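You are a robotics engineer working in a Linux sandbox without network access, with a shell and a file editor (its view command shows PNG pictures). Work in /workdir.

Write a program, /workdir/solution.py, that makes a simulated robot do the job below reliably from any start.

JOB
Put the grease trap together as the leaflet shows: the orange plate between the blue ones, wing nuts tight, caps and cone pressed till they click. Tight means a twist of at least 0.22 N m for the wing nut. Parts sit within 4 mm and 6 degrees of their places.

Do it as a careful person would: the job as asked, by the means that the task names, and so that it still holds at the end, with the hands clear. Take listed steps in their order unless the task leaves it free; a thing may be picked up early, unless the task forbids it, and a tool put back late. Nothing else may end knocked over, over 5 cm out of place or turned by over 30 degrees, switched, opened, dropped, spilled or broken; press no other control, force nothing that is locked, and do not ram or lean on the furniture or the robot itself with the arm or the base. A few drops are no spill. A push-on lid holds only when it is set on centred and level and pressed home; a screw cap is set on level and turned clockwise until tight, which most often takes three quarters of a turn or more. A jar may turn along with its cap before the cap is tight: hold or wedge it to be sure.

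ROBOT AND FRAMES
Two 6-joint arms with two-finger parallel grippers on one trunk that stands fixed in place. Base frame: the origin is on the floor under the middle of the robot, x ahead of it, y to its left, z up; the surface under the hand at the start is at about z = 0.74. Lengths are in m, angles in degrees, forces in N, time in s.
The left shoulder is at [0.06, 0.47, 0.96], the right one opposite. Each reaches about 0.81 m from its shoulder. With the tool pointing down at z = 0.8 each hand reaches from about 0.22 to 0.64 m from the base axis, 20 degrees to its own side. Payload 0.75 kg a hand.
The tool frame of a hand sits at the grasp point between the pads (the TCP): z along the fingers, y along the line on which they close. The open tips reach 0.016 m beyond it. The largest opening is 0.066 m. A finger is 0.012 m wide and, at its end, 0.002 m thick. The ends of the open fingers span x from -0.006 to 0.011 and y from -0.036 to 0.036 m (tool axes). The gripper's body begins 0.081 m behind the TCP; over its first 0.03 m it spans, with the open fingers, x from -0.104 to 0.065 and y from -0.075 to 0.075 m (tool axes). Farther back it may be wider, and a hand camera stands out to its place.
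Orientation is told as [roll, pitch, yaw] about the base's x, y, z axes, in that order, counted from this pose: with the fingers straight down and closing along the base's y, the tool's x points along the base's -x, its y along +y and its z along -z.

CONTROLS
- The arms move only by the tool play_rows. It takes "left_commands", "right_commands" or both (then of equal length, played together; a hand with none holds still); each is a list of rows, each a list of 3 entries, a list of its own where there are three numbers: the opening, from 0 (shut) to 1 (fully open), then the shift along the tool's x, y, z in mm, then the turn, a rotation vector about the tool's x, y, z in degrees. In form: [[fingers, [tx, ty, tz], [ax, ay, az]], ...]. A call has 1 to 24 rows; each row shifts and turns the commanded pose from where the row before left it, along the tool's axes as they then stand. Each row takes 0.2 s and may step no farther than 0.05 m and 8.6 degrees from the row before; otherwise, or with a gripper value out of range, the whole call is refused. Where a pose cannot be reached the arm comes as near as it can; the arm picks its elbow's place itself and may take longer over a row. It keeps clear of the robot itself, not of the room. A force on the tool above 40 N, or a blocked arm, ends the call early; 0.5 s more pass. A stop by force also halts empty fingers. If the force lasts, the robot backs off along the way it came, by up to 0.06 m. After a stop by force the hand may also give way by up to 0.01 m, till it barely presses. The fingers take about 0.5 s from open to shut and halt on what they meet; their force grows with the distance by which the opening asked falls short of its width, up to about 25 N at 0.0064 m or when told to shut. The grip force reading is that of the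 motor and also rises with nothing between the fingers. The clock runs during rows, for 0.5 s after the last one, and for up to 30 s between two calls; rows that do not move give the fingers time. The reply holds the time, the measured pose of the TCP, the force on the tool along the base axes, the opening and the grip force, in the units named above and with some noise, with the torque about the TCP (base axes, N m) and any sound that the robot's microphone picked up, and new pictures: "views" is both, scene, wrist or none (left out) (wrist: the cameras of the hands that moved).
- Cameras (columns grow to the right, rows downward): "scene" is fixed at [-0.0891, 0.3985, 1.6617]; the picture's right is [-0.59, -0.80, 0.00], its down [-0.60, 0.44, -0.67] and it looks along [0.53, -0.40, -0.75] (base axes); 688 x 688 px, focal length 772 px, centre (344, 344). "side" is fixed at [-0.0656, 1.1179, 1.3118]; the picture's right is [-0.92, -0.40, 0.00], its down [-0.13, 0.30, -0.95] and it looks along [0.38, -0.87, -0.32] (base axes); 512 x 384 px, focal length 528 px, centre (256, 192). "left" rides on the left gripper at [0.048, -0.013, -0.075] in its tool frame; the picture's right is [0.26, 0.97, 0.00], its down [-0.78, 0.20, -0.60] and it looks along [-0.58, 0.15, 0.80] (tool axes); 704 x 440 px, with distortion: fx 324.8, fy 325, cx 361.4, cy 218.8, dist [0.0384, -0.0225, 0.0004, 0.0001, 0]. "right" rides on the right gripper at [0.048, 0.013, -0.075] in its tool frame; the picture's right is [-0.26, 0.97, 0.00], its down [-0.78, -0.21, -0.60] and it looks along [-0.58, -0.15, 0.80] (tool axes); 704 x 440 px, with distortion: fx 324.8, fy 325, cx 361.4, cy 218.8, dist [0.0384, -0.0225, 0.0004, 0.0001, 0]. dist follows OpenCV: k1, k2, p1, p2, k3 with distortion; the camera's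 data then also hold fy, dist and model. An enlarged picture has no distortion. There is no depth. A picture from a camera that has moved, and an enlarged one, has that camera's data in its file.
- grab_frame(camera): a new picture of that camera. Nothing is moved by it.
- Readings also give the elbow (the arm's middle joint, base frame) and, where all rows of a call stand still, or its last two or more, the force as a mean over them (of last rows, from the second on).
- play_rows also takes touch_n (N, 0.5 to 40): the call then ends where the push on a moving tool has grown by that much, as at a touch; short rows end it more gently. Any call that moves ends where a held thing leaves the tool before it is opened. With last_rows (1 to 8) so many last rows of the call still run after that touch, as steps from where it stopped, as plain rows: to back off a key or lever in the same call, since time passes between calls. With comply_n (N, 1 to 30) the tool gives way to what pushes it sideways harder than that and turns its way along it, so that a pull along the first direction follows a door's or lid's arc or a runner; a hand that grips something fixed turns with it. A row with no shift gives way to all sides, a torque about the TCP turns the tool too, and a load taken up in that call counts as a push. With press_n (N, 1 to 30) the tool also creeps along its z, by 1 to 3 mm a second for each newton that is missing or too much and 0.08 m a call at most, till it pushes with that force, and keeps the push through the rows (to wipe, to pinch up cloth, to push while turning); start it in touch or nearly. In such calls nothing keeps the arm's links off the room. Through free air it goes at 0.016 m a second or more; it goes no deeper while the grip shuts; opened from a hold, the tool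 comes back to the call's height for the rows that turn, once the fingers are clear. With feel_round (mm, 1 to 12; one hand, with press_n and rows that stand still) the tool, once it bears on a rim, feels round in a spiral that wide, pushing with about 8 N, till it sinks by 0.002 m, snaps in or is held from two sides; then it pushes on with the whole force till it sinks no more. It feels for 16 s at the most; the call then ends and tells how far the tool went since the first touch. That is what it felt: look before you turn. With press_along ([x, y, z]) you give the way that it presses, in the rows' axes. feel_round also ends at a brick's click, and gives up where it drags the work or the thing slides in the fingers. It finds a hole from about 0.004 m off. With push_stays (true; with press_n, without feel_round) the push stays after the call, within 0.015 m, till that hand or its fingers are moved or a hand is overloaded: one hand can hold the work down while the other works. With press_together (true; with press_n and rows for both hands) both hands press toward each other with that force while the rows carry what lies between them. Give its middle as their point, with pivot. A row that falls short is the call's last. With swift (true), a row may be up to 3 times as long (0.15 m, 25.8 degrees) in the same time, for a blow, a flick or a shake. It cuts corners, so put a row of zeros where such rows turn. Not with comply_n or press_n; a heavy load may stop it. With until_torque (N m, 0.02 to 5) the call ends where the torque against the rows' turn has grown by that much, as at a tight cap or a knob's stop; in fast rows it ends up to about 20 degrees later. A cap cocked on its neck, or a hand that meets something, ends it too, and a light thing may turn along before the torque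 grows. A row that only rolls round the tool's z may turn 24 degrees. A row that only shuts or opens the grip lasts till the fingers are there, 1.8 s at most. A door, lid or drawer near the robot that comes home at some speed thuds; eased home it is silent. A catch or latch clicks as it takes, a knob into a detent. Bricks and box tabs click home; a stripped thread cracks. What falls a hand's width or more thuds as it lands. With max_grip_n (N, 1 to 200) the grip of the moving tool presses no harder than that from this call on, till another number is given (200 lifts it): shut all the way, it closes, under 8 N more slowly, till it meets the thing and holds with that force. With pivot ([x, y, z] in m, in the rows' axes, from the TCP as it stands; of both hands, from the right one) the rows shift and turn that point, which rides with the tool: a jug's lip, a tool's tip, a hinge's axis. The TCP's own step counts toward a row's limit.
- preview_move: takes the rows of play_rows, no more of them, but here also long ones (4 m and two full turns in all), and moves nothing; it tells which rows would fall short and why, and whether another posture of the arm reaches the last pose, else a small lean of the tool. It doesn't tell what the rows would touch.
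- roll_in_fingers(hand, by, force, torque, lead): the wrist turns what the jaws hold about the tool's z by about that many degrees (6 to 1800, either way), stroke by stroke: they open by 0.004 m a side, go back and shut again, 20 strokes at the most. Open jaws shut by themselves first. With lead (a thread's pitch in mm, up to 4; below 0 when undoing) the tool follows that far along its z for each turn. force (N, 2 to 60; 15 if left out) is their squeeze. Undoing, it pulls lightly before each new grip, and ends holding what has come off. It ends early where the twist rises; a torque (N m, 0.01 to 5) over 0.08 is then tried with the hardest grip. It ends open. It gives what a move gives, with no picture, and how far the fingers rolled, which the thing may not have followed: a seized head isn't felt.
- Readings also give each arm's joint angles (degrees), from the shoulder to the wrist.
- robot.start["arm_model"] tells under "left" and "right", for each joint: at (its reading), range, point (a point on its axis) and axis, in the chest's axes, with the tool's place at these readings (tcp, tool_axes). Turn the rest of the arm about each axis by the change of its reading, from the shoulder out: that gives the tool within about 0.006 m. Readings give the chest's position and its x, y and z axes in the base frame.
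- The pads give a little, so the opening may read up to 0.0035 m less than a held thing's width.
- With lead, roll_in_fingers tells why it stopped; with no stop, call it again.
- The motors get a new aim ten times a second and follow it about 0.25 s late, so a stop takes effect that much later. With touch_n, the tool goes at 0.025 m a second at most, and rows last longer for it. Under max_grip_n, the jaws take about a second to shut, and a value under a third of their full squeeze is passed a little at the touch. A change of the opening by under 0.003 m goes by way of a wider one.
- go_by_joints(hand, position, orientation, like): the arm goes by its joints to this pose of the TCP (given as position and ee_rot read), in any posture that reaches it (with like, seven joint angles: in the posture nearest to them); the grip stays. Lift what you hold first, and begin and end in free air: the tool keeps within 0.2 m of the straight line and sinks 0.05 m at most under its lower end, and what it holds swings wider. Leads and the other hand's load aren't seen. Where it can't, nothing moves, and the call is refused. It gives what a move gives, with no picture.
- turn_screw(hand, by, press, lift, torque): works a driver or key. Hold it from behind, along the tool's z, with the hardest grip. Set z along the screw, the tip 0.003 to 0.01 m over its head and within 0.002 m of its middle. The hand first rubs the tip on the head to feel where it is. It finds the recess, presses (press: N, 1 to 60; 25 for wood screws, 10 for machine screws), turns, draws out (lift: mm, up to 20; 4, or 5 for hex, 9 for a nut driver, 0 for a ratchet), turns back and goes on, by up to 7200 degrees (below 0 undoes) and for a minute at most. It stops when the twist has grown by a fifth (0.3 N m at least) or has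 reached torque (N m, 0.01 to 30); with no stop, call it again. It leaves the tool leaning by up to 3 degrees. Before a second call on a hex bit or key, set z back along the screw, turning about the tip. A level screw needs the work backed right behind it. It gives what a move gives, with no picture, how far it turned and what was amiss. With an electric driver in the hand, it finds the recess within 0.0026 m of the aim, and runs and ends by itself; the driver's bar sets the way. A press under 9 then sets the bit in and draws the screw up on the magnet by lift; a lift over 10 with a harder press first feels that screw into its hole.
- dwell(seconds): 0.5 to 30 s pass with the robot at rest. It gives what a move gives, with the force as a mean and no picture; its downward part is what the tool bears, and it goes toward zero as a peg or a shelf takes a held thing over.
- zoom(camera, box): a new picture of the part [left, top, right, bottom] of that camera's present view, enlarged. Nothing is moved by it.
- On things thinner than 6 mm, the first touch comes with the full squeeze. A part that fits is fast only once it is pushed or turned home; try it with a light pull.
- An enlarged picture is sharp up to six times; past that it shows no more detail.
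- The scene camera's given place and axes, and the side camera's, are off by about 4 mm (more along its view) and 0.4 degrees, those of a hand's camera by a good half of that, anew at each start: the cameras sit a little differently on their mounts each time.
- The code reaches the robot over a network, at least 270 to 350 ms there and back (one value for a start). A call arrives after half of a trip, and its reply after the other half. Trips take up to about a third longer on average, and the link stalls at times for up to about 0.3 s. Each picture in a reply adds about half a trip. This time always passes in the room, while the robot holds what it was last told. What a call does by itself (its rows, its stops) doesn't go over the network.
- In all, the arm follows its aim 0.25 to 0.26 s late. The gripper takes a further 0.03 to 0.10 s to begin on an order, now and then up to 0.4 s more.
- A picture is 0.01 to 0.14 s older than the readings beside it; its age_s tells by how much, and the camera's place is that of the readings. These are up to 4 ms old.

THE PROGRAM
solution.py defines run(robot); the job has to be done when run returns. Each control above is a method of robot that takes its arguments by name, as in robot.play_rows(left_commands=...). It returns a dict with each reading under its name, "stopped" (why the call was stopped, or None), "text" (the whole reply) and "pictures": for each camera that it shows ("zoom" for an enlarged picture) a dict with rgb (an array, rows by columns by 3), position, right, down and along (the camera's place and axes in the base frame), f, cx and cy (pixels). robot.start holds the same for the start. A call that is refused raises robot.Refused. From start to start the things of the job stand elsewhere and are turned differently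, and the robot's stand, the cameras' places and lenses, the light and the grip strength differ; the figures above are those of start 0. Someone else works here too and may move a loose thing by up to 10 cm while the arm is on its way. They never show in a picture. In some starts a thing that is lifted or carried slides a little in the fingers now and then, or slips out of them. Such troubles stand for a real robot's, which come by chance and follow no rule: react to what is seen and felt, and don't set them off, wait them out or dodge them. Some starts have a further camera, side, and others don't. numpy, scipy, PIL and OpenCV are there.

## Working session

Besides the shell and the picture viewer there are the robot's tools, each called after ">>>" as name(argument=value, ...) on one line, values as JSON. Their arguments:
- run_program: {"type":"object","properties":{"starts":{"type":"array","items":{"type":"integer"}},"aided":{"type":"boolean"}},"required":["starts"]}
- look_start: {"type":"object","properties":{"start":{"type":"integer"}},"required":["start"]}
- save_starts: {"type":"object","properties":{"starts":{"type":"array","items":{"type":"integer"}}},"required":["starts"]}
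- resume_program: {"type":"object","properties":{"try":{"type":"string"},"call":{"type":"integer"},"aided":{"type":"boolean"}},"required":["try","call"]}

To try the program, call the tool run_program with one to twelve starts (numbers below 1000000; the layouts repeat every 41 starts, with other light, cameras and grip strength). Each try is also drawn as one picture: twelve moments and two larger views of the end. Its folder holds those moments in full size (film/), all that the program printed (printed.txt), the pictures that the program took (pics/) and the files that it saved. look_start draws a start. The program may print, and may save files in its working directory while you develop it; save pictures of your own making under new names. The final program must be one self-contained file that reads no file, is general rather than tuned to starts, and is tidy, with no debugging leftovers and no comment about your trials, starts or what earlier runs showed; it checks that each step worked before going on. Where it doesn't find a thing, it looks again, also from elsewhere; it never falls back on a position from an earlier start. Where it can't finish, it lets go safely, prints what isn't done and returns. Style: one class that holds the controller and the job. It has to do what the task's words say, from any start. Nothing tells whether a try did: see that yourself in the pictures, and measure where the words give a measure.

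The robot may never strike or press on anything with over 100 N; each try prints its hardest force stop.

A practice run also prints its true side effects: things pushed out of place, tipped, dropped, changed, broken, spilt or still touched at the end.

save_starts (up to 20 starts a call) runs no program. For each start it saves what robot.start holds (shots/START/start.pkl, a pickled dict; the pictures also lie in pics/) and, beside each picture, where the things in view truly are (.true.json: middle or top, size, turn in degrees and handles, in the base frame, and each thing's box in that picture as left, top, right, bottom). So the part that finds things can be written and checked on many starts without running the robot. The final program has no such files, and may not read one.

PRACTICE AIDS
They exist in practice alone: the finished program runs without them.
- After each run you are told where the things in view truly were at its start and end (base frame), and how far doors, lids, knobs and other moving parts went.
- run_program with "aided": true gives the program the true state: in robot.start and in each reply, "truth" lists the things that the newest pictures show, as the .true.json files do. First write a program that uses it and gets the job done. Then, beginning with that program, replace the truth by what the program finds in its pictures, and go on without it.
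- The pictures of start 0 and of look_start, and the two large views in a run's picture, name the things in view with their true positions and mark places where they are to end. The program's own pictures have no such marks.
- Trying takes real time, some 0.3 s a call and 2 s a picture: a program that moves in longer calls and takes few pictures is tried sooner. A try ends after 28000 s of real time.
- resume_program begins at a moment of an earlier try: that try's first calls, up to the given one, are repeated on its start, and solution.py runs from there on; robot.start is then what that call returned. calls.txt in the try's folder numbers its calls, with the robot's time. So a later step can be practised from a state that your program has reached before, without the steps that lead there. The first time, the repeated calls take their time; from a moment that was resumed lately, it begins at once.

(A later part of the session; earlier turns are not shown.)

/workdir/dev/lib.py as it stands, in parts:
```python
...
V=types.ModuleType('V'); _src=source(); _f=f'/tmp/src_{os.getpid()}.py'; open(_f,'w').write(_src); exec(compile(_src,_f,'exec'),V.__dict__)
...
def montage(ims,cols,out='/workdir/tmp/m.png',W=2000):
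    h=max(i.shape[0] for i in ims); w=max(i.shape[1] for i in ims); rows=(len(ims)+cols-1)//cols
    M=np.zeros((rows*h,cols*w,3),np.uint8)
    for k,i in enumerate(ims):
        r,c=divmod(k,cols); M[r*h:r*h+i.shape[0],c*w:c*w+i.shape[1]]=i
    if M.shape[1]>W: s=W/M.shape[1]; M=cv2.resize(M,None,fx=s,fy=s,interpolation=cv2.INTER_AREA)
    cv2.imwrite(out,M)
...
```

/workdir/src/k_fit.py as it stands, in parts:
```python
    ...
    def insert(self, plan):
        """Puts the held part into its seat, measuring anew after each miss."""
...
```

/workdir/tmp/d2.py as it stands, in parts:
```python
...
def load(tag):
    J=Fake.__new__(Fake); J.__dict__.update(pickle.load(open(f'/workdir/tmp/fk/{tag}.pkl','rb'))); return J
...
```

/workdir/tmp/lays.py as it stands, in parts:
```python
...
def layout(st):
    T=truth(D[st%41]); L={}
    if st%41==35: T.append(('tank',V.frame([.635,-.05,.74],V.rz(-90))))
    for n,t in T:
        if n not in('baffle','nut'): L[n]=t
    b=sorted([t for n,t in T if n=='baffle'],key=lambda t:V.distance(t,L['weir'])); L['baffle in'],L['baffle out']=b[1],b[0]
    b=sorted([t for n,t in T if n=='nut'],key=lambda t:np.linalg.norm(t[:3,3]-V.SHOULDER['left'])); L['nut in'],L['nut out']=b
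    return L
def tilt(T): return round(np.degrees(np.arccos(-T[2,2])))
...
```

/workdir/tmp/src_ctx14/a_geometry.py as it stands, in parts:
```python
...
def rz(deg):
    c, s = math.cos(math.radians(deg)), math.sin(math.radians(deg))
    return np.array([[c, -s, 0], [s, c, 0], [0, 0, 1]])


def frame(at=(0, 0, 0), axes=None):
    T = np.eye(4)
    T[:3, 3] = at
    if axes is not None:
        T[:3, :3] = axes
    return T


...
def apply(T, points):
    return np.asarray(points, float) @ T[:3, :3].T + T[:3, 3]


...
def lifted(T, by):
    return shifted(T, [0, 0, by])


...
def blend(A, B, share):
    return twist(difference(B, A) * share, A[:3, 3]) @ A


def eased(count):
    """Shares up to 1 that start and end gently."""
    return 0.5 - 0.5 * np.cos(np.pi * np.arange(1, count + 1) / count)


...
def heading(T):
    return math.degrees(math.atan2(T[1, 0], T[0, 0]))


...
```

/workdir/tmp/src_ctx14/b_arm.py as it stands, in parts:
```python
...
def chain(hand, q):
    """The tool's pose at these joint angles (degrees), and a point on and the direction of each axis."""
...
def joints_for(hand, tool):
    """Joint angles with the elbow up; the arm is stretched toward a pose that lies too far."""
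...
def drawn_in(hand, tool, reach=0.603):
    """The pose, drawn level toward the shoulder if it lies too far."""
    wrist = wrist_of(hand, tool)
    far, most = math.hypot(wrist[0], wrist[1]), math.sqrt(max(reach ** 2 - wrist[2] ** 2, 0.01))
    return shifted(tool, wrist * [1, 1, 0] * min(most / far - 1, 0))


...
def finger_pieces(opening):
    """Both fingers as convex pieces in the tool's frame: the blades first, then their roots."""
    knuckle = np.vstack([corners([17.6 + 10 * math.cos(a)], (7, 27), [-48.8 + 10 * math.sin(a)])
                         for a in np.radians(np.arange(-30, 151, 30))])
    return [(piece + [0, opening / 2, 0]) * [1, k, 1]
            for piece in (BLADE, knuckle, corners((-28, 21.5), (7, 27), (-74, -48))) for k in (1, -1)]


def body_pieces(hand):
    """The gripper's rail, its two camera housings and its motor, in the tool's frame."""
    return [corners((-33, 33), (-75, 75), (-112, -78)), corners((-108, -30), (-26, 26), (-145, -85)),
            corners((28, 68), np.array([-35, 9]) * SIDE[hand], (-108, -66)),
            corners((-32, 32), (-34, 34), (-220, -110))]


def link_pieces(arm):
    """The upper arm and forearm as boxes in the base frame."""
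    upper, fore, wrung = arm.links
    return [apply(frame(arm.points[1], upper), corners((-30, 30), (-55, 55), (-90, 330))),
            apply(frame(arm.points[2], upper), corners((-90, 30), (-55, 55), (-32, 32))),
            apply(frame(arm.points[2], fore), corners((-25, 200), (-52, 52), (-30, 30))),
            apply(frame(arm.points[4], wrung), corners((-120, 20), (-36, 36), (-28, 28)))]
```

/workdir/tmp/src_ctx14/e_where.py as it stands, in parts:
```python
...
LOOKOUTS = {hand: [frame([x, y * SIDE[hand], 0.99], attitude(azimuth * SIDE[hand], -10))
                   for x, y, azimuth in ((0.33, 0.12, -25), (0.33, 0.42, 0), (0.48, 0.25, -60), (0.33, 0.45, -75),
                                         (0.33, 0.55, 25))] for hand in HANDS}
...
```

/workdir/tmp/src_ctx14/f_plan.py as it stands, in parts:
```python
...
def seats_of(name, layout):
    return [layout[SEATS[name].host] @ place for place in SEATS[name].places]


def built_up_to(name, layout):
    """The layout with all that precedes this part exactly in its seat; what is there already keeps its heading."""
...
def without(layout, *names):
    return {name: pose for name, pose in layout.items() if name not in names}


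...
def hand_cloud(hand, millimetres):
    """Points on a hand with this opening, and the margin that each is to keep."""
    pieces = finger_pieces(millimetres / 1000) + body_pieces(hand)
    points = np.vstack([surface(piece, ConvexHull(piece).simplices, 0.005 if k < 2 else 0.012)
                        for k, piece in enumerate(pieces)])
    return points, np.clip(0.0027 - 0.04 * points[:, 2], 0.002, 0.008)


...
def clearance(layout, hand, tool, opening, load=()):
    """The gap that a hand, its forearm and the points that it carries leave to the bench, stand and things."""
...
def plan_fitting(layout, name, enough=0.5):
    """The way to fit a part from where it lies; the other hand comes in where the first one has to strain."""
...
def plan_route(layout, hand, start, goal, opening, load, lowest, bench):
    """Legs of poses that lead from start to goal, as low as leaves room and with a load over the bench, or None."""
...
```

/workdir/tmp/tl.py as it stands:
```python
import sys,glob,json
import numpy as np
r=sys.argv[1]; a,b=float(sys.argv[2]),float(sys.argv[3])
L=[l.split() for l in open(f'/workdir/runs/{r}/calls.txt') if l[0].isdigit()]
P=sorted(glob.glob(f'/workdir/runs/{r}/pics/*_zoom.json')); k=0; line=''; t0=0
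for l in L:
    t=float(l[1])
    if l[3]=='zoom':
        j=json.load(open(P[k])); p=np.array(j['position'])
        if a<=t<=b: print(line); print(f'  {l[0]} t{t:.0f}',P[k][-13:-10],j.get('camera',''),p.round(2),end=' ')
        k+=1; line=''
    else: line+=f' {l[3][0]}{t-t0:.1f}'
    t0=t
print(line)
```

```bash
cd /workdir; cat dev/lib.py; cat tmp/lays.py; python tmp/tl.py 046_start104 1250 1450; ls runs/046_start104/pics | tail -30; cat runs/046_start96/printed.txt; tail -75 runs/046_start96/calls.txt | tr '\n' ';'
```

```text
import sys,glob,types,pickle,json,time,os
import numpy as np, cv2
sys.path.insert(0,'/workdir/dev')
np.set_printoptions(precision=2,suppress=True,linewidth=170)
def source():
    parts=[open(f).read().strip('\n') for f in sorted(glob.glob('/workdir/src/*.py'))]
    return ''.join(('\n\n' if p[0]==' ' else '\n\n\n')+p for p in parts).lstrip('\n')+'\n'
V=types.ModuleType('V'); _src=source(); _f=f'/tmp/src_{os.getpid()}.py'; open(_f,'w').write(_src); exec(compile(_src,_f,'exec'),V.__dict__)
NAMES={'grease trap tank':'tank','trap lid':'lid','scrap basket':'basket','baffle plate':'baffle','weir plate':'weir','standpipe':'pipe','pipe cap':'cap','vent cap':'vent','inlet cone':'cone','wing nut':'nut','slotted drying block':'rack'}
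def truth(things):
    out=[(NAMES[t['name']],V.frame([*t['centre'][:2],t['foot_top_z'][0]],V.rz(t['yaw']))) for t in things if t['name'] in NAMES and NAMES[t['name']]!='rack']
    out=[(n,T) for k,(n,T) in enumerate(out) if not any(m==n and np.linalg.norm(U[:3,3]-T[:3,3])<.01 for m,U in out[:k])]
    b=[T for n,T in out if n=='baffle']
    if len(b)==2: out.append(('rack',V.shifted(b[0],[0,0,-.008])))
    return out
def draw(view,shape,T,others=(),im=None,col=(0,255,255),scale=1):
    if im is None: im=cv2.resize(view.rgb[:,:,::-1],None,fx=scale,fy=scale,interpolation=cv2.INTER_CUBIC)
    c=V.contour(view,shape,T,others,count=900)
    for p in c.pixel:
        x,y=np.rint((p+.5)*scale-.5).astype(int); im[y,x]=col
        if x+1<im.shape[1]: im[y,x+1]=col
    return im
def montage(ims,cols,out='/workdir/tmp/m.png',W=2000):
    h=max(i.shape[0] for i in ims); w=max(i.shape[1] for i in ims); rows=(len(ims)+cols-1)//cols
    M=np.zeros((rows*h,cols*w,3),np.uint8)
    for k,i in enumerate(ims):
        r,c=divmod(k,cols); M[r*h:r*h+i.shape[0],c*w:c*w+i.shape[1]]=i
    if M.shape[1]>W: s=W/M.shape[1]; M=cv2.resize(M,None,fx=s,fy=s,interpolation=cv2.INTER_AREA)
    cv2.imwrite(out,M)
def views(run):
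    f=open(f'/workdir/runs/{run}/views.pkl','rb'); out=[]
    while True:
        try: d=pickle.load(f)
        except EOFError: return out
        rgb=cv2.imdecode(d['png'],1)
        out.append(V.Record(name=d['name'],rgb=rgb,smooth=cv2.GaussianBlur(rgb.astype(np.float32),(0,0),.8),blind=cv2.imdecode(d['blind'],0),f=d['f'],centre=d['centre'],pose=d['pose'],size=np.array(rgb.shape[1::-1]),layout=d['layout'],fits=d['fits']))
import sys; sys.path.insert(0,'/workdir/dev')
from lib import *
D=pickle.load(open('/workdir/tmp/truths.pkl','rb'))
def layout(st):
    T=truth(D[st%41]); L={}
    if st%41==35: T.append(('tank',V.frame([.635,-.05,.74],V.rz(-90))))
    for n,t in T:
        if n not in('baffle','nut'): L[n]=t
    b=sorted([t for n,t in T if n=='baffle'],key=lambda t:V.distance(t,L['weir'])); L['baffle in'],L['baffle out']=b[1],b[0]
    b=sorted([t for n,t in T if n=='nut'],key=lambda t:np.linalg.norm(t[:3,3]-V.SHOULDER['left'])); L['nut in'],L['nut out']=b
    return L
def tilt(T): return round(np.degrees(np.arccos(-T[2,2])))
def topview(L,bench,swept=None,title='',L0=None):
    s=500; im=np.full((int(.75*s),int(1.7*s),3),40,np.uint8)
    P=lambda p:np.stack([(.8-p[...,1])*s,(.9-p[...,0])*s],-1).astype(int)
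    cv2.rectangle(im,tuple(P(bench[0])),tuple(P(bench[1])),(90,90,90),-1)
    def dots(p,c):
        q=P(p); q=q[(q>=0).all(1)&(q<im.shape[1::-1]).all(1)]; im[q[:,1],q[:,0]]=c
    if swept is not None: dots(swept[swept[:,2]<.865],(130,110,130))
    for n,t in L.items():
        sh=V.shape_of(n); dots(V.apply(t,sh.tree.data),V.PAINTS[sh.paints[0]][::-1] if n not in('tank','cone') else (200,200,170))
        if L0 and V.distance(L0[n],t)>.001: cv2.line(im,tuple(P(L0[n][:3,3])),tuple(P(t[:3,3])),(0,255,255))
    for h in V.HANDS:
        for r in(.3,.6): cv2.circle(im,tuple(P(V.SHOULDER[h])),int(r*s),(0,120,0))
    cv2.putText(im,title,(5,20),0,.7,(255,255,255)); return im
 p2.2 p1.2 p3.4 g1.1 p1.6 p1.7 p1.6 p1.7 p1.7 p1.6 p1.4 p1.7 p2.3 p1.8
  630 t1256 687  [ 0.34 -0.13  1.01]  p6.6 p4.3
  633 t1268 690  [ 0.46 -0.27  0.89]  p2.0 p1.8 p1.8 p2.0
  638 t1276 695  [ 0.46 -0.27  0.85]  p6.6 p4.0
  641 t1287 699  [0.33 0.05 0.97]  p1.8 p1.3 p1.2
  645 t1291 703  [ 0.25 -0.9   1.52] 
  646 t1292 704  [0.33 0.05 0.97]  p1.8 p1.3 p1.2 p1.3 p1.2 p1.3 p1.2 p1.3 p1.2 p1.3 p1.2 p1.3 p1.4 p1.3 p2.1 p2.5 p1.8 p7.4 p2.0 g1.0 p1.3 p1.1 p2.0 p1.9 p7.3 p1.8
  673 t1343 731  [ 0.29 -0.12  1.07]  p6.4 p3.1 g1.0 p1.3 p1.1 p2.0 p1.9 p7.1 p2.9
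  683 t1370 742  [ 0.29 -0.12  1.07]  p6.8 p5.6 p1.1
  687 t1384 746  [ 0.31 -0.25  0.82]  p2.1 p1.6 p1.3 p1.2 p1.3 p1.2 p1.3 p2.3
  696 t1396 755  [ 0.31 -0.25  0.81]  p7.2 p5.7 p4.2
  700 t1414 759  [ 0.31 -0.02  0.92]  p1.7 p1.2
  703 t1417 762  [ 0.25 -0.9   1.52] 
  704 t1418 763  [ 0.31 -0.02  0.92]  p1.7 p1.2 p1.3 p1.3 p1.2 p1.3 p2.4 p1.5 g1.0 p1.9 p1.9 p5.8 p4.4
663_zoom.json
663_zoom.png
672_zoom.json
672_zoom.png
687_zoom.json
687_zoom.png
690_zoom.json
690_zoom.png
695_zoom.json
695_zoom.png
699_zoom.json
699_zoom.png
703_zoom.json
703_zoom.png
704_zoom.json
704_zoom.png
731_zoom.json
731_zoom.png
742_zoom.json
742_zoom.png
746_zoom.json
746_zoom.png
755_zoom.json
755_zoom.png
759_zoom.json
759_zoom.png
762_zoom.json
762_zoom.png
763_zoom.json
763_zoom.png
Setback: not where it was: basket
Setback: the move was stopped in row 4 (right hand): the force on the tool passed its limit at 48 N (the readings are from after the stop); the commanded pose is now the measured one
The grease trap is put together.
685 1452.1 s play_rows;686 1455.6 s play_rows;687 1456.1 s zoom;688 1458.1 s play_rows;689 1458.5 s zoom;690 1459.2 s zoom;691 1461.0 s play_rows;692 1462.3 s play_rows;693 1463.5 s play_rows;694 1464.8 s play_rows;695 1466.2 s play_rows;696 1467.5 s play_rows;697 1468.8 s play_rows;698 1470.0 s play_rows;699 1471.3 s play_rows;700 1472.6 s play_rows;701 1473.9 s play_rows;702 1475.2 s play_rows;703 1476.5 s play_rows;704 1477.9 s play_rows;705 1479.2 s play_rows;706 1480.5 s play_rows;707 1483.2 s play_rows;708 1485.1 s play_rows;709 1492.6 s play_rows;710 1494.7 s play_rows;711 1495.8 s go_by_joints;712 1497.2 s play_rows;713 1498.2 s play_rows;714 1500.3 s play_rows;715 1502.1 s play_rows;716 1509.4 s play_rows;717 1511.6 s play_rows;718 1512.0 s zoom;719 1516.7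 s play_rows;720 1517.1 s zoom;721 1521.2 s play_rows;722 1521.5 s zoom;723 1525.8 s play_rows;724 1526.1 s zoom;725 1532.1 s play_rows;726 1532.6 s zoom;727 1538.1 s play_rows;728 1538.5 s zoom;729 1540.5 s play_rows;730 1542.2 s play_rows;731 1543.4 s play_rows;732 1544.7 s play_rows;733 1546.0 s play_rows;734 1548.3 s play_rows;735 1548.7 s zoom;736 1555.7 s play_rows;737 1561.4 s play_rows;738 1567.1 s play_rows;739 1569.4 s play_rows;740 1569.9 s zoom;741 1571.9 s play_rows;742 1572.3 s zoom;743 1573.0 s zoom;744 1574.6 s play_rows;745 1575.9 s play_rows;746 1577.2 s play_rows;747 1578.5 s play_rows;748 1579.8 s play_rows;749 1581.1 s play_rows;750 1582.3 s play_rows;751 1583.7 s play_rows;752 1584.9 s play_rows;753 1586.5 s play_rows;754 1587.8 s play_rows;755 1589.4 s play_rows;756 1591.9 s play_rows;757 1593.7 s play_rows;758 1599.6 s play_rows;759 1603.1 s play_rows;
```

View /workdir/runs/046_start104/film/10_1286s.png

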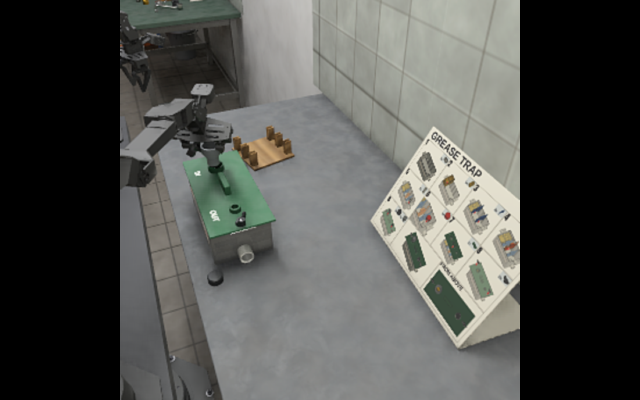

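```bash
cd /workdir; cat > tmp/vent.py <<'E'
import sys; sys.path.insert(0,'/workdir/dev'); sys.path.insert(0,'/workdir/tmp')
from lib import *
import lays
def cam(run,n):
    j=json.load(open(f'/workdir/runs/{run}/pics/{n}_zoom.json')); return j
print({k:v for k,v in cam('046_start104',746).items()})
print({k:v for k,v in cam('046_start104',731).items()})
L0=lays.layout(104)
print({n:t[:3,3] for n,t in L0.items()}, V.heading(L0['tank']))
L={'tank':V.frame([.385,.022,.74],V.rz(90*np.sign(L0['tank'][1,0]))),'rack':L0['rack'],'vent':V.frame([.304,-.157,.74])}
L=V.built_up_to('vent',L)
for k in range(3):
    p=V.plan_fitting(L,'vent')
    T=L['vent']@p.grip
    print(p.hand,p.cost,'tilt',lays.tilt(T),'z',T[:3,2],'x',T[:3,0],'q',V.joints_for(p.hand,T))
    clear=.02
    G=V.drawn_in(p.hand,V.lifted(T,.012+.007+.028),V.REACH)
    S=V.LOOKOUTS['right'][0] if k else V.lifted(V.seats_of('cone',L)[0]@V.plan_fitting(V.without(L,'cone')|{'cone':V.frame([.42,-.3,.74])},'cone').grip,.06)
    legs=V.plan_route(L,'right',S,G,.066,[],V.BENCH,np.array([[.25,-.7],[.85,.6]]))
    poses=[]
    for leg in legs:
        marks=V.eased(int(.8*len(leg))+1)*(len(leg)-1.001)
        poses+=[V.blend(leg[int(m)],leg[int(m)+1],m%1) for m in marks]
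    for i,P in enumerate(poses):
        q=V.joints_for('right',P); a=V.chain('right',q); pts=V.apply(P,V.hand_cloud('right',66)[0])
        print(i+1,(P[:3,3]*1000).round(),q.round(),'gap',round(1000*V.clearance(L,'right',P,.066)),'minx',(pts[pts[:,0].argmin()]*1000).round(),'wrist',(a.points[4]*1000).round())
    p.family.cost+=1.5
E
python tmp/vent.py
```

```text
{'position': [0.3105, -0.2547, 0.8227], 'right': [-0.9783, -0.0009, 0.207], 'down': [0.2054, 0.1145, 0.972], 'along': [-0.0246, 0.9934, -0.1118], 'f': 325.5, 'cx': 362.3, 'cy': 219.8, 'age_s': 0.037}
{'position': [0.2933, -0.1184, 1.0702], 'right': [-0.1291, 0.9915, -0.0195], 'down': [0.8841, 0.124, 0.4505], 'along': [0.4492, 0.0409, -0.8926], 'f': 325.5, 'cx': 362.3, 'cy': 219.8, 'age_s': 0.038}
{'weir': array([0.56, 0.4 , 0.75]), 'basket': array([0.39, 0.3 , 0.74]), 'pipe': array([ 0.32, -0.22,  0.74]), 'lid': array([ 0.48, -0.41,  0.74]), 'cap': array([ 0.38, -0.05,  0.74]), 'cone': array([ 0.38, -0.13,  0.74]), 'vent': array([ 0.3 , -0.16,  0.74]), 'tank': array([0.54, 0.  , 0.74]), 'rack': array([0.57, 0.34, 0.74]), 'baffle in': array([0.58, 0.29, 0.75]), 'baffle out': array([0.57, 0.34, 0.75]), 'nut in': array([0.34, 0.04, 0.74]), 'nut out': array([ 0.29, -0.07,  0.74])} -90.0
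right 5.029126223359821 tilt 35 z [ 0.57  0.   -0.82] x [-0.82  0.   -0.57] q [ 67.98  29.37 123.2  -70.67  34.3  130.71]
1 [386. 103. 968.] [ 51.  63.  11.  32.  91. 116.] gap 30 minx [ 330.   50. 1050.] wrist [ 427.  -16. 1124.]
2 [375.  90. 964.] [ 51.  63.  11.  32.  91. 116.] gap 30 minx [ 319.   37. 1047.] wrist [ 426.  -17. 1125.]
3 [368.  81. 963.] [ 51.  60.  17.  32.  89. 114.] gap 30 minx [ 312.   28. 1046.] wrist [ 426.  -18. 1127.]
4 [366.  79. 966.] [ 51.  57.  22.  32.  88. 113.] gap 30 minx [ 311.   26. 1049.] wrist [ 424.  -20. 1129.]
5 [364.  76. 968.] [ 51.  54.  27.  33.  86. 112.] gap 30 minx [ 308.   23. 1051.] wrist [ 422.  -22. 1132.]
6 [360.  72. 971.] [ 51.  51.  33.  33.  84. 111.] gap 30 minx [ 304.   18. 1054.] wrist [ 418.  -27. 1134.]
7 [355.  65. 973.] [ 51.  48.  39.  33.  81. 109.] gap 30 minx [ 299.   12. 1056.] wrist [ 413.  -34. 1136.]
8 [348.  57. 974.] [ 51.  44.  46.  33.  79. 107.] gap 30 minx [ 293.    4. 1057.] wrist [ 406.  -42. 1138.]
9 [341.  48. 975.] [ 51.  40.  52.  34.  76. 106.] gap 30 minx [ 285.   -5. 1058.] wrist [ 399.  -51. 1138.]
10 [332.  37. 975.] [ 51.  36.  59.  34.  74. 104.] gap 30 minx [ 276.  -16. 1057.] wrist [ 390.  -62. 1138.]
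11 [324.  27. 974.] [ 51.  33.  65.  34.  72. 103.] gap 30 minx [ 268.  -27. 1057.] wrist [ 381.  -72. 1137.]
12 [315.  16. 972.] [ 51.  30.  70.  35.  70. 101.] gap 30 minx [ 259.  -37. 1055.] wrist [ 373.  -83. 1136.]
13 [308.   7. 971.] [ 51.  28.  74.  35.  68. 100.] gap 30 minx [ 252.  -46. 1054.] wrist [ 366.  -92. 1135.]
14 [303.   0. 970.] [51. 26. 78. 36. 67. 99.] gap 30 minx [ 247.  -53. 1053.] wrist [ 360.  -99. 1133.]
15 [299.  -4. 969.] [51. 25. 79. 36. 66. 99.] gap 30 minx [ 243.  -57. 1052.] wrist [ 356. -103. 1133.]
16 [298.  -6. 969.] [51. 25. 80. 36. 66. 99.] gap 30 minx [ 242.  -59. 1051.] wrist [ 355. -105. 1132.]
17 [297.  -7. 967.] [51. 24. 80. 36. 66. 99.] gap 30 minx [ 241.  -59. 1050.] wrist [ 354. -105. 1132.]
18 [294. -10. 963.] [52. 24. 81. 34. 66. 99.] gap 30 minx [ 237.  -61. 1046.] wrist [ 350. -104. 1129.]
19 [289. -15. 956.] [52. 24. 83. 33. 65. 99.] gap 30 minx [ 232.  -65. 1039.] wrist [ 344. -104. 1126.]
20 [283. -22. 946.] [53. 23. 85. 30. 65. 99.] gap 30 minx [ 225.  -70. 1030.] wrist [ 335. -104. 1121.]
21 [276. -33. 934.] [54. 22. 87. 27. 64. 99.] gap 30 minx [ 216.  -79. 1019.] wrist [ 324. -104. 1115.]
22 [269. -47. 921.] [55. 21. 90. 22. 63. 99.] gap 30 minx [ 207.  -90. 1006.] wrist [ 312. -104. 1108.]
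23 [263. -64. 908.] [57. 20. 93. 17. 63. 99.] gap 30 minx [ 199. -105.  992.] wrist [ 298. -106. 1100.]
24 [259. -84. 895.] [58. 19. 97. 11. 62. 99.] gap 30 minx [ 192. -123.  978.] wrist [ 283. -108. 1092.]
25 [ 258. -104.  884.] [ 60.  18. 100.   4.  61.  99.] gap 24 minx [ 188. -142.  964.] wrist [ 267. -112. 1084.]
26 [ 261. -123.  876.] [ 62.  17. 104.  -4.  59.  99.] gap 20 minx [ 185. -161.  986.] wrist [ 251. -117. 1075.]
27 [ 265. -139.  870.] [ 63.  16. 108. -12.  58. 100.] gap 16 minx [ 183. -179.  975.] wrist [ 236. -123. 1067.]
28 [ 270. -151.  868.] [ 65.  15. 111. -19.  55. 100.] gap 14 minx [ 174. -145. 1071.] wrist [ 221. -129. 1060.]
29 [ 276. -159.  866.] [ 66.  14. 114. -26.  53. 101.] gap 12 minx [ 162. -157. 1060.] wrist [ 208. -136. 1053.]
30 [ 279. -163.  866.] [ 67.  13. 117. -33.  51. 102.] gap 11 minx [ 152. -167. 1052.] wrist [ 196. -143. 1047.]
31 [ 282. -164.  867.] [ 68.  12. 120. -39.  49. 104.] gap 11 minx [ 144. -177. 1044.] wrist [ 186. -150. 1042.]
32 [ 283. -164.  868.] [ 69.  11. 122. -44.  47. 105.] gap 11 minx [ 138. -186. 1038.] wrist [ 179. -155. 1038.]
33 [ 283. -164.  869.] [ 70.  11. 123. -47.  46. 106.] gap 12 minx [ 134. -192. 1034.] wrist [ 173. -159. 1035.]
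34 [ 283. -163.  869.] [ 70.  10. 124. -50.  45. 107.] gap 13 minx [ 131. -196. 1032.] wrist [ 170. -162. 1033.]
35 [ 283. -163.  869.] [ 71.  10. 124. -50.  44. 108.] gap 13 minx [ 131. -197. 1031.] wrist [ 169. -163. 1033.]
36 [ 285. -165.  863.] [ 70.  11. 125. -52.  43. 109.] gap 12 minx [ 133. -199. 1025.] wrist [ 171. -165. 1027.]
37 [ 291. -167.  848.] [ 69.  13. 126. -54.  41. 111.] gap 10 minx [ 139. -201. 1010.] wrist [ 177. -167. 1012.]
38 [ 299. -163.  830.] [ 68.  17. 125. -58.  39. 114.] gap 7 minx [ 146. -197.  992.] wrist [ 184. -163.  994.]
39 [ 301. -159.  815.] [ 68.  20. 124. -60.  38. 117.] gap 4 minx [ 149. -193.  977.] wrist [ 187. -159.  979.]
40 [ 301. -157.  809.] [ 68.  21. 124. -61.  38. 119.] gap 2 minx [ 149. -191.  971.] wrist [ 187. -157.  973.]
right 5.0872321109602705 tilt 42 z [-0.17  0.65 -0.74] x [ 0.19 -0.72 -0.67] q [  32.77   31.75  123.9    79.31   40.43 -142.75]
1 [ 331. -121.  990.] [50. 23. 72.  4. 94. 25.] gap 30 minx [ 265. -113. 1066.] wrist [ 362. -106. 1186.]
2 [ 333. -122.  988.] [50. 23. 72.  4. 94. 24.] gap 30 minx [ 267. -115. 1065.] wrist [ 362. -108. 1185.]
3 [ 336. -125.  987.] [50. 23. 73.  3. 93. 22.] gap 30 minx [ 269. -120. 1062.] wrist [ 363. -110. 1184.]
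4 [ 340. -128.  984.] [49. 22. 74.  3. 91. 20.] gap 30 minx [ 272. -126. 1059.] wrist [ 364. -114. 1182.]
5 [ 346. -132.  981.] [49. 22. 75.  2. 89. 16.] gap 30 minx [ 276. -134. 1054.] wrist [ 365. -119. 1179.]
6 [ 352. -136.  977.] [48. 21. 77.  1. 87. 13.] gap 30 minx [ 281. -143. 1049.] wrist [ 367. -125. 1176.]
7 [ 358. -140.  973.] [48. 20. 79.  1. 84.  8.] gap 30 minx [ 287. -153. 1043.] wrist [ 368. -132. 1172.]
8 [ 365. -143.  968.] [47. 20. 81.  0. 81.  4.] gap 30 minx [ 291. -110. 1048.] wrist [ 369. -140. 1168.]
9 [ 371. -147.  964.] [46. 19. 83.  0. 78. -2.] gap 30 minx [ 293. -122. 1076.] wrist [ 370. -149. 1163.]
10 [ 376. -149.  959.] [45. 18. 86.  1. 74. -8.] gap 30 minx [ 294. -135. 1070.] wrist [ 371. -158. 1158.]
11 [ 380. -151.  954.] [ 44.  17.  88.   2.  70. -14.] gap 30 minx [ 294. -149. 1063.] wrist [ 371. -169. 1153.]
12 [ 383. -153.  950.] [ 43.  16.  91.   4.  66. -21.] gap 30 minx [ 295. -162. 1057.] wrist [ 371. -180. 1147.]
13 [ 383. -153.  946.] [ 42.  14.  94.   6.  62. -29.] gap 30 minx [ 294. -176. 1050.] wrist [ 370. -191. 1142.]
14 [ 381. -154.  942.] [ 41.  13.  97.  10.  59. -37.] gap 30 minx [ 293. -190. 1043.] wrist [ 369. -202. 1136.]
15 [ 377. -155.  939.] [ 40.  12. 100.  14.  56. -45.] gap 30 minx [ 292. -204. 1037.] wrist [ 367. -214. 1130.]
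16 [ 372. -156.  937.] [ 39.  11. 103.  18.  53. -53.] gap 30 minx [ 290. -216. 1031.] wrist [ 365. -226. 1124.]
17 [ 365. -158.  935.] [ 38.  10. 105.  23.  52. -62.] gap 30 minx [ 287. -228. 1025.] wrist [ 362. -237. 1118.]
18 [ 356. -160.  933.] [ 37.   9. 108.  28.  51. -70.] gap 30 minx [ 282. -166. 1018.] wrist [ 359. -248. 1112.]
19 [ 348. -162.  932.] [ 36.   8. 111.  32.  50. -77.] gap 28 minx [ 274. -176. 1016.] wrist [ 355. -259. 1106.]
20 [ 339. -165.  931.] [ 35.   7. 113.  37.  51. -83.] gap 30 minx [ 266. -186. 1015.] wrist [ 351. -268. 1101.]
21 [ 330. -169.  930.] [ 34.   6. 116.  40.  51. -89.] gap 30 minx [ 259. -195. 1013.] wrist [ 348. -278. 1097.]
22 [ 322. -172.  930.] [ 33.   5. 118.  43.  51. -94.] gap 30 minx [ 252. -204. 1012.] wrist [ 344. -286. 1092.]
23 [ 315. -175.  929.] [ 32.   4. 120.  46.  52. -98.] gap 30 minx [ 246. -211. 1011.] wrist [ 340. -293. 1088.]
24 [ 308. -178.  929.] [  32.    3.  121.   48.   52. -101.] gap 30 minx [ 240. -217. 1011.] wrist [ 336. -299. 1085.]
25 [ 303. -180.  929.] [  31.    3.  123.   50.   53. -103.] gap 30 minx [ 236. -222. 1010.] wrist [ 333. -305. 1082.]
26 [ 299. -182.  929.] [  31.    3.  124.   51.   53. -105.] gap 30 minx [ 232. -226. 1009.] wrist [ 331. -309. 1080.]
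27 [ 296. -184.  929.] [  30.    2.  124.   52.   54. -107.] gap 30 minx [ 230. -229. 1009.] wrist [ 329. -312. 1078.]
28 [ 294. -185.  929.] [  30.    2.  125.   53.   54. -107.] gap 30 minx [ 228. -231. 1009.] wrist [ 328. -313. 1078.]
29 [ 293. -185.  929.] [  30.    2.  125.   53.   54. -108.] gap 30 minx [ 228. -231. 1009.] wrist [ 328. -314. 1077.]
30 [ 293. -185.  924.] [  30.    3.  125.   53.   53. -109.] gap 30 minx [ 228. -231. 1004.] wrist [ 328. -314. 1073.]
31 [ 293. -185.  911.] [  30.    4.  126.   55.   52. -111.] gap 30 minx [ 228. -231.  991.] wrist [ 328. -314. 1060.]
32 [ 293. -185.  892.] [  30.    7.  128.   58.   50. -116.] gap 24 minx [ 228. -231.  972.] wrist [ 328. -314. 1040.]
33 [ 293. -185.  869.] [  30.   10.  129.   61.   47. -121.] gap 17 minx [ 228. -231.  949.] wrist [ 328. -314. 1017.]
34 [ 296. -176.  846.] [  31.   15.  128.   65.   45. -125.] gap 13 minx [ 231. -222.  926.] wrist [ 331. -305.  994.]
35 [ 299. -168.  826.] [  32.   19.  127.   69.   43. -129.] gap 10 minx [ 234. -214.  906.] wrist [ 334. -297.  975.]
36 [ 303. -163.  813.] [  33.   22.  125.   70.   43. -131.] gap 8 minx [ 238. -209.  893.] wrist [ 338. -292.  962.]
37 [ 305. -161.  809.] [  33.   23.  125.   71.   42. -132.] gap 6 minx [ 240. -207.  889.] wrist [ 340. -290.  957.]
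right 6.087402689111271 tilt 49 z [-0.2   0.73 -0.66] x [ 0.17 -0.63 -0.75] q [  29.72   34.74  124.33   85.67   47.06 -151.83]
1 [ 328. -122.  991.] [50. 23. 72.  4. 94. 25.] gap 30 minx [ 263. -114. 1067.] wrist [ 359. -108. 1187.]
2 [ 322. -130.  992.] [50. 21. 75.  4. 93. 25.] gap 30 minx [ 257. -121. 1069.] wrist [ 353. -115. 1189.]
3 [ 313. -141.  994.] [50. 18. 79.  4. 92. 25.] gap 30 minx [ 248. -133. 1071.] wrist [ 344. -126. 1191.]
4 [ 301. -156.  995.] [50. 14. 85.  4. 90. 25.] gap 30 minx [ 236. -147. 1072.] wrist [ 332. -141. 1192.]
5 [ 287. -172.  995.] [50. 10. 90.  4. 89. 25.] gap 30 minx [ 222. -163. 1072.] wrist [ 319. -157. 1192.]
6 [ 274. -187.  994.] [50.  6. 96.  4. 87. 25.] gap 30 minx [ 209. -179. 1071.] wrist [ 306. -173. 1191.]
7 [ 264. -200.  992.] [ 50.   3. 100.   4.  86.  25.] gap 30 minx [ 198. -192. 1069.] wrist [ 295. -186. 1189.]
8 [ 256. -209.  991.] [ 50.   1. 103.   4.  85.  25.] gap 30 minx [ 191. -201. 1067.] wrist [ 288. -194. 1187.]
9 [ 254. -212.  990.] [ 50.   0. 104.   4.  85.  25.] gap 30 minx [ 189. -204. 1067.] wrist [ 285. -197. 1187.]
10 [ 255. -212.  989.] [ 50.   1. 104.   4.  85.  24.] gap 30 minx [ 189. -204. 1066.] wrist [ 286. -198. 1186.]
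11 [ 257. -213.  988.] [ 50.   1. 104.   4.  84.  24.] gap 30 minx [ 191. -206. 1064.] wrist [ 286. -198. 1185.]
12 [ 260. -213.  985.] [ 50.   1. 104.   3.  83.  22.] gap 30 minx [ 193. -208. 1061.] wrist [ 288. -199. 1182.]
13 [ 265. -214.  981.] [ 50.   1. 105.   3.  82.  20.] gap 30 minx [ 197. -212. 1056.] wrist [ 290. -200. 1179.]
14 [ 270. -215.  977.] [ 49.   1. 105.   2.  81.  17.] gap 30 minx [ 202. -216. 1051.] wrist [ 292. -202. 1175.]
15 [ 277. -216.  971.] [ 49.   1. 106.   2.  79.  14.] gap 30 minx [ 207. -221. 1044.] wrist [ 295. -204. 1170.]
16 [ 285. -216.  965.] [ 48.   2. 106.   1.  76.  11.] gap 30 minx [ 214. -226. 1036.] wrist [ 298. -207. 1164.]
17 [ 293. -216.  958.] [ 47.   2. 107.   0.  73.   7.] gap 30 minx [ 221. -232. 1028.] wrist [ 301. -210. 1158.]
18 [ 301. -215.  951.] [ 46.   3. 108.   0.  70.   2.] gap 30 minx [ 227. -184. 1030.] wrist [ 304. -214. 1150.]
19 [ 310. -214.  943.] [ 45.   3. 109.   1.  67.  -3.] gap 30 minx [ 231. -191. 1055.] wrist [ 308. -218. 1143.]
20 [ 317. -212.  935.] [ 45.   4. 110.   1.  63.  -9.] gap 30 minx [ 234. -199. 1046.] wrist [ 312. -222. 1135.]
21 [ 324. -208.  927.] [ 44.   4. 111.   3.  59. -15.] gap 30 minx [ 238. -207. 1036.] wrist [ 315. -227. 1126.]
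22 [ 329. -204.  920.] [ 43.   5. 113.   5.  55. -23.] gap 30 minx [ 242. -215. 1027.] wrist [ 319. -233. 1117.]
23 [ 333. -200.  912.] [ 41.   5. 114.   8.  51. -31.] gap 30 minx [ 245. -223. 1017.] wrist [ 322. -239. 1108.]
24 [ 335. -195.  906.] [ 40.   6. 115.  12.  48. -39.] gap 30 minx [ 248. -231. 1008.] wrist [ 325. -245. 1099.]
25 [ 336. -191.  900.] [ 39.   6. 116.  17.  45. -49.] gap 30 minx [ 251. -239.  998.] wrist [ 328. -251. 1090.]
26 [ 335. -187.  894.] [ 38.   7. 118.  23.  43. -59.] gap 30 minx [ 253. -247.  989.] wrist [ 330. -258. 1081.]
27 [ 333. -183.  889.] [ 37.   8. 119.  29.  42. -69.] gap 30 minx [ 255. -254.  980.] wrist [ 332. -265. 1072.]
28 [ 330. -181.  885.] [ 36.   8. 120.  35.  42. -78.] gap 24 minx [ 256. -246.  941.] wrist [ 334. -272. 1063.]
29 [ 326. -179.  882.] [ 35.   9. 121.  41.  42. -87.] gap 20 minx [ 253. -194.  967.] wrist [ 335. -279. 1055.]
30 [ 322. -178.  879.] [ 34.   9. 122.  46.  42. -96.] gap 17 minx [ 250. -200.  963.] wrist [ 335. -286. 1047.]
31 [ 318. -178.  877.] [  33.   10.  124.   51.   43. -103.] gap 15 minx [ 247. -207.  960.] wrist [ 336. -292. 1040.]
32 [ 314. -178.  875.] [  32.   10.  125.   55.   44. -109.] gap 14 minx [ 244. -213.  957.] wrist [ 336. -298. 1033.]
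33 [ 310. -179.  873.] [  31.   11.  126.   58.   46. -114.] gap 13 minx [ 242. -218.  954.] wrist [ 336. -304. 1026.]
34 [ 306. -180.  872.] [  30.   11.  127.   61.   47. -118.] gap 13 minx [ 239. -223.  952.] wrist [ 336. -310. 1021.]
35 [ 303. -181.  871.] [  29.   12.  127.   63.   48. -121.] gap 13 minx [ 237. -227.  950.] wrist [ 335. -315. 1016.]
36 [ 300. -182.  870.] [  29.   12.  128.   65.   49. -124.] gap 14 minx [ 235. -231.  949.] wrist [ 335. -319. 1011.]
37 [ 298. -183.  869.] [  28.   12.  129.   67.   50. -127.] gap 15 minx [ 234. -234.  947.] wrist [ 334. -323. 1008.]
38 [ 296. -184.  869.] [  28.   12.  129.   68.   50. -129.] gap 15 minx [ 233. -237.  946.] wrist [ 334. -326. 1005.]
39 [ 295. -185.  869.] [  27.   13.  130.   69.   51. -130.] gap 16 minx [ 232. -239.  945.] wrist [ 333. -328. 1002.]
40 [ 294. -186.  868.] [  27.   13.  130.   69.   51. -131.] gap 16 minx [ 231. -240.  945.] wrist [ 333. -330. 1001.]
41 [ 294. -186.  868.] [  27.   13.  130.   70.   52. -131.] gap 17 minx [ 231. -241.  944.] wrist [ 332. -331.  999.]
42 [ 293. -186.  868.] [  27.   13.  130.   70.   52. -132.] gap 17 minx [ 231. -241.  944.] wrist [ 332. -332.  999.]
43 [ 293. -184.  862.] [  27.   14.  130.   71.   51. -133.] gap 15 minx [ 231. -239.  938.] wrist [ 332. -329.  993.]
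44 [ 296. -178.  847.] [  28.   17.  129.   73.   50. -136.] gap 15 minx [ 233. -233.  923.] wrist [ 335. -323.  978.]
45 [ 299. -170.  829.] [  29.   21.  128.   76.   49. -139.] gap 15 minx [ 237. -226.  905.] wrist [ 338. -316.  960.]
46 [ 303. -164.  814.] [  30.   25.  127.   78.   48. -141.] gap 14 minx [ 240. -220.  890.] wrist [ 342. -310.  945.]
47 [ 305. -162.  808.] [  30.   26.  126.   79.   48. -142.] gap 13 minx [ 243. -217.  884.] wrist [ 344. -308.  939.]
```

View /workdir/start0/pics/000_side.png

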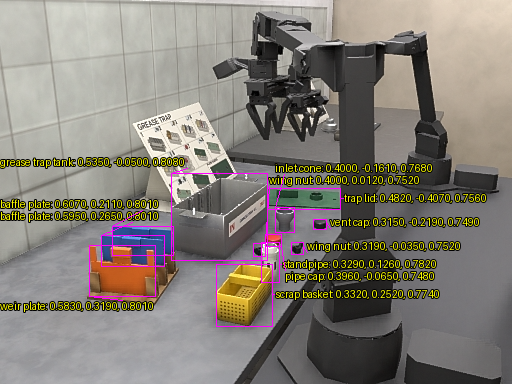

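```bash
cd /workdir; grep -l "passed its limit\|blocked" runs/0[34]*/printed.txt | xargs grep -H "passed its limit\|blocked" | cut -c1-170 | tail -30; ls runs/046_start104/pics | head; grep -rn "STAND" src/*.py | head
```

```text
runs/032_start60/printed.txt:Setback: the move was stopped: stopped in row 3 (left hand): the force on the tool passed its limit at 40 N (the readings are from after the 
runs/032_start60/printed.txt:Setback: the move was stopped: stopped in row 3 (left hand): the force on the tool passed its limit at 40 N (the readings are from after the 
runs/032_start60/printed.txt:Setback: the move was stopped: stopped in row 3 (left hand): the force on the tool passed its limit at 40 N (the readings are from after the 
runs/032_start60/printed.txt:Setback: the move was stopped: stopped in row 3 (left hand): the force on the tool passed its limit at 40 N (the readings are from after the 
runs/037_start69/printed.txt:Setback: the move was stopped: stopped in row 4 (left hand): the force on the tool passed its limit at 40 N (the readings are from after the 
runs/037_start69/printed.txt:Setback: the move was stopped: stopped in row 8 (left hand): the force on the tool passed its limit at 44 N (the readings are from after the 
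runs/037_start69/printed.txt:Setback: the move was stopped: stopped in row 6 (left hand): the force on the tool passed its limit at 47 N (the readings are from after the 
runs/037_start69/printed.txt:Setback: the move was stopped: stopped in row 6 (left hand): the force on the tool passed its limit at 44 N (the readings are from after the 
runs/037_start69/printed.txt:Setback: the move was stopped: stopped in row 5 (left hand): the force on the tool passed its limit at 40 N (the readings are from after the 
runs/037_start69/printed.txt:Setback: the move was stopped: stopped in row 6 (left hand): the force on the tool passed its limit at 50 N (the readings are from after the 
runs/037_start69/printed.txt:Setback: the move was stopped: stopped in row 6 (left hand): the force on the tool passed its limit at 41 N (the readings are from after the 
runs/037_start69/printed.txt:Setback: the move was stopped: stopped in row 6 (left hand): the force on the tool passed its limit at 46 N (the readings are from after the 
runs/037_start69/printed.txt:Setback: the move was stopped: stopped in row 6 (left hand): the force on the tool passed its limit at 47 N (the readings are from after the 
runs/037_start69/printed.txt:Setback: the move was stopped: stopped in row 6 (left hand): the force on the tool passed its limit at 64 N (the readings are from after the 
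runs/037_start69/printed.txt:Setback: the move was stopped: stopped in row 6 (left hand): the force on the tool passed its limit at 47 N (the readings are from after the 
runs/037_start69/printed.txt:Setback: the move was stopped: stopped in row 6 (left hand): the force on the tool passed its limit at 51 N (the readings are from after the 
runs/037_start69/printed.txt:Setback: the move was stopped: stopped in row 5 (left hand): the force on the tool passed its limit at 40 N (the readings are from after the 
runs/037_start69/printed.txt:Setback: the move was stopped: stopped in row 6 (left hand): the force on the tool passed its limit at 46 N (the readings are from after the 
runs/037_start69/printed.txt:Setback: the move was stopped: stopped in row 6 (left hand): the force on the tool passed its limit at 46 N (the readings are from after the 
runs/037_start69/printed.txt:Setback: the move was stopped: stopped in row 6 (left hand): the force on the tool passed its limit at 46 N (the readings are from after the 
runs/037_start69/printed.txt:Setback: the move was stopped: stopped in row 6 (left hand): the force on the tool passed its limit at 62 N (the readings are from after the 
runs/046_start104/printed.txt:Setback: the move was stopped in row 4 (right hand): the force on the tool passed its limit at 49 N (the readings are from after the stop); 
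runs/046_start104/printed.txt:Setback: the move was stopped in row 12 (right hand): the force on the tool passed its limit at 64 N (the readings are from after the stop);
runs/046_start96/printed.txt:Setback: the move was stopped in row 4 (right hand): the force on the tool passed its limit at 48 N (the readings are from after the stop); t
000_left.json
000_left.png
000_right.json
000_right.png
000_scene.json
000_scene.png
000_side.json
000_side.png
001_zoom.json
001_zoom.png
src/f_plan.py:132:FAR, STAND_FRONT, STAND_TOP, OVER_ALL = 0.03, 0.175, 0.85, 0.99
src/f_plan.py:165:              np.min(np.maximum(points[:, 0] - STAND_FRONT, points[:, 2] - STAND_TOP) - margins))
```

```bash
cd /workdir; cat > solution.py <<'E'
def run(robot):
    print(robot.start["text"])
    print(robot.dwell(seconds=0.5)["text"])
    robot.grab_frame(camera="scene")
    robot.grab_frame(camera="right")
    try:
        robot.grab_frame(camera="side")
    except Exception as e:
        print(e)
E
```

```text
(no output)
```

>>> resume_program(try="046_start104", call=665)

```text
start 104: the program ran to its end; ended at 1329 s after 4 calls; force stops 1, the hardest at 49 N; side effects: none; picture: runs/047_start104/film.png
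truly, at the start (base frame, m): baffle plate middle [0.573, 0.343, 0.801], turned -79.0 degrees; weir plate middle [0.563, 0.397, 0.801], turned -79.0 degrees; baffle plate middle [0.584, 0.289, 0.801], turned -79.0 degrees; scrap basket middle [0.392, 0.299, 0.774], turned 85.0 degrees; standpipe middle [0.319, -0.222, 0.782], turned 19.0 degrees; trap lid middle [0.477, -0.407, 0.756], turned -24.0 degrees; pipe cap middle [0.376, -0.048, 0.748], turned 105.0 degrees; wing nut middle [0.338, 0.037, 0.752], turned -125.0 degrees; wing nut middle [0.295, -0.073, 0.752], turned -102.0 degrees; inlet cone middle [0.384, -0.128, 0.768], turned 72.0 degrees; vent cap middle [0.304, -0.157, 0.749], turned -116.0 degrees; grease trap tank middle [0.535, 0.0, 0.808], turned -90.0 degrees; slotted drying block middle [0.573, 0.343, 0.767], turned -79.0 degrees
truly, at the end (base frame, m): baffle plate middle [0.386, -0.034, 0.801], turned -90.0 degrees; baffle plate middle [0.385, 0.067, 0.801], turned -90.0 degrees; scrap basket middle [0.386, 0.117, 0.818], turned 90.0 degrees; trap lid middle [0.385, 0.022, 0.875], turned -89.0 degrees; wing nut middle [0.387, -0.13, 0.876], turned -132.0 degrees; inlet cone middle [0.384, 0.115, 0.892], turned -23.0 degrees; vent cap middle [0.304, -0.157, 0.749], turned -116.0 degrees; grease trap tank middle [0.386, 0.022, 0.808], turned -90.0 degrees; slotted drying block middle [0.574, 0.34, 0.767], turned -78.0 degrees
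clock: 1326.1
left_position: [0.2528, 0.5277, 0.9647]
left_ee_rot: [-5.7, 0.5, 21.9]
left_wrist_force: [0.5, -0.1, 0.4]
left_torque: [0.0, -0.02, -0.02]
left_opening: 0.066
left_grasp_force: 0.0
left_joint angles: [-22.3, -27.1, 0.0, 134.7, 5.9, 73.1, -2.2]
left_elbow: [-0.0153, 0.4371, 1.2569]
right_position: [0.3306, -0.1616, 0.8763]
right_ee_rot: [1.8, -42.3, 91.4]
right_wrist_force: [-2.6, -4.1, 4.1]
right_torque: [0.05, -0.2, -0.27]
right_opening: 0.0644
right_grasp_force: 0.1
right_joint angles: [31.9, 12.3, 0.0, 123.9, 64.3, 41.3, -109.9]
right_elbow: [0.1645, -0.405, 1.2392]
right joints allow a turn about the tool's z of: [280.0, -60.0]
chest position: [-0.0001, -0.0001, 0.96]
chest axes: [[1.0, 0.0, 0.0003], [0.0, 1.0, 0.0001], [-0.0003, -0.0001, 1.0]]
stops so far: 1, the hardest at 49 N
stopped in row 4 (right hand): the force on the tool passed its limit at 49 N (the readings are from after the stop); the commanded pose is now the measured one
clock: 1327.4
left_position: [0.2528, 0.5277, 0.9647]
left_ee_rot: [-5.7, 0.5, 21.9]
left_wrist_force: [0.1, 0.3, 0.5]
left_mean force: [-0.03, -0.07, -0.03]
left_torque: [0.03, -0.01, -0.02]
left_opening: 0.066
left_grasp_force: 0.1
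left_joint angles: [-22.3, -27.1, 0.0, 134.7, 5.9, 73.1, -2.2]
left_elbow: [-0.0153, 0.4371, 1.2569]
right_position: [0.331, -0.1621, 0.8763]
right_ee_rot: [1.7, -42.2, 91.3]
right_wrist_force: [5.6, 2.5, -1.2]
right_mean force: [5.3, 2.95, -1.7]
right_torque: [-0.02, 0.09, 0.2]
right_opening: 0.0623
right_grasp_force: 0.1
right_joint angles: [31.8, 12.2, 0.0, 123.9, 64.3, 41.2, -109.9]
right_elbow: [0.1616, -0.407, 1.2405]
chest position: [0.0001, -0.0, 0.96]
chest axes: [[1.0, 0.0, 0.0], [0.0, 1.0, 0.0], [0.0, 0.0, 1.0]]
stops so far: 1, the hardest at 49 N
```

```bash
cd /workdir; cp solution.py tmp/probe1.py; cp tmp/solution_v2.py solution.py; ls runs | tail -3
```

```text
046_start98
046_start99
047_start104
```

```bash
cd /workdir; cmp solution.py tmp/solution_v2.py && echo same; ls runs/047_start104 runs/047_start104/pics | tail -30
```

```text
same
runs/047_start104:
calls.txt
film
film.png
pics
printed.txt
solution.py

runs/047_start104/pics:
726_scene.json
726_scene.png
727_right.json
727_right.png
728_side.json
728_side.png
```

```bash
cd /workdir; cat > tmp/v2.py <<'E'
import sys; sys.path.insert(0,'/workdir/dev'); sys.path.insert(0,'/workdir/tmp')
from lib import *
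import lays
ims=[cv2.imread(f'/workdir/runs/047_start104/pics/{n}.png') for n in('726_scene','727_right','728_side')]
montage(ims,3)
L0=lays.layout(104)
L={'tank':V.frame([.386,.022,.74],V.rz(-90)),'rack':L0['rack'],'vent':V.frame([.304,-.157,.74])}
L=V.built_up_to('vent',L)
q=np.array([31.9,12.3,123.9,64.3,41.3,-109.9]); a=V.chain('right',q); print(a.tool, a.points)
for n in L: print(n, V.clearance({n:L[n]},'right',a.tool,.066))
for k,p in enumerate(V.finger_pieces(.066)+V.body_pieces('right')):
    P=V.apply(a.tool,p); print(k,(P.min(0)*1000).round(),(P.max(0)*1000).round())
for k,P in enumerate(V.link_pieces(a)): print('link',k,(P.min(0)*1000).round(),(P.max(0)*1000).round())
E
python tmp/v2.py
```

```text
[[ 0.02 -1.   -0.05  0.33]
 [-0.74 -0.05  0.67 -0.16]
 [-0.67  0.02 -0.74  0.88]
 [ 0.    0.    0.    1.  ]] [[ 0.06 -0.47  0.96]
 [ 0.06 -0.47  0.96]
 [ 0.16 -0.41  1.24]
 [ 0.16 -0.41  1.24]
 [ 0.34 -0.3   1.02]
 [ 0.34 -0.3   1.02]]
tank 0.0043574620468227986
rack 0.03
vent 0.03
basket 0.03
baffle in 0.03
baffle out 0.03
weir 0.03
pipe 0.03
cap 0.03
lid 0.0010871626344580165
nut in 0.03
nut out 0.008210207017848779
cone 0.03
0 [ 267. -222.  859.] [ 297. -151.  940.]
1 [ 363. -217.  857.] [ 400. -148.  937.]
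2 [ 273. -220.  891.] [ 294. -199.  904.]
3 [ 373. -215.  889.] [ 394. -195.  901.]
4 [ 273. -230.  898.] [ 295. -175.  951.]
5 [ 372. -225.  896.] [ 395. -170.  949.]
6 [ 259. -265.  910.] [ 412. -186.  983.]
7 [ 307. -238.  958.] [ 363. -137. 1056.]
8 [ 299. -286.  879.] [ 346. -226.  938.]
9 [ 301. -334.  935.] [ 376. -210. 1061.]
link 0 [ -10. -542.  866.] [ 174. -371. 1289.]
link 1 [  55. -502. 1203.] [ 224. -339. 1291.]
link 2 [ 103. -470. 1075.] [ 327. -277. 1279.]
link 3 [ 237. -382.  979.] [ 384. -246. 1141.]
```

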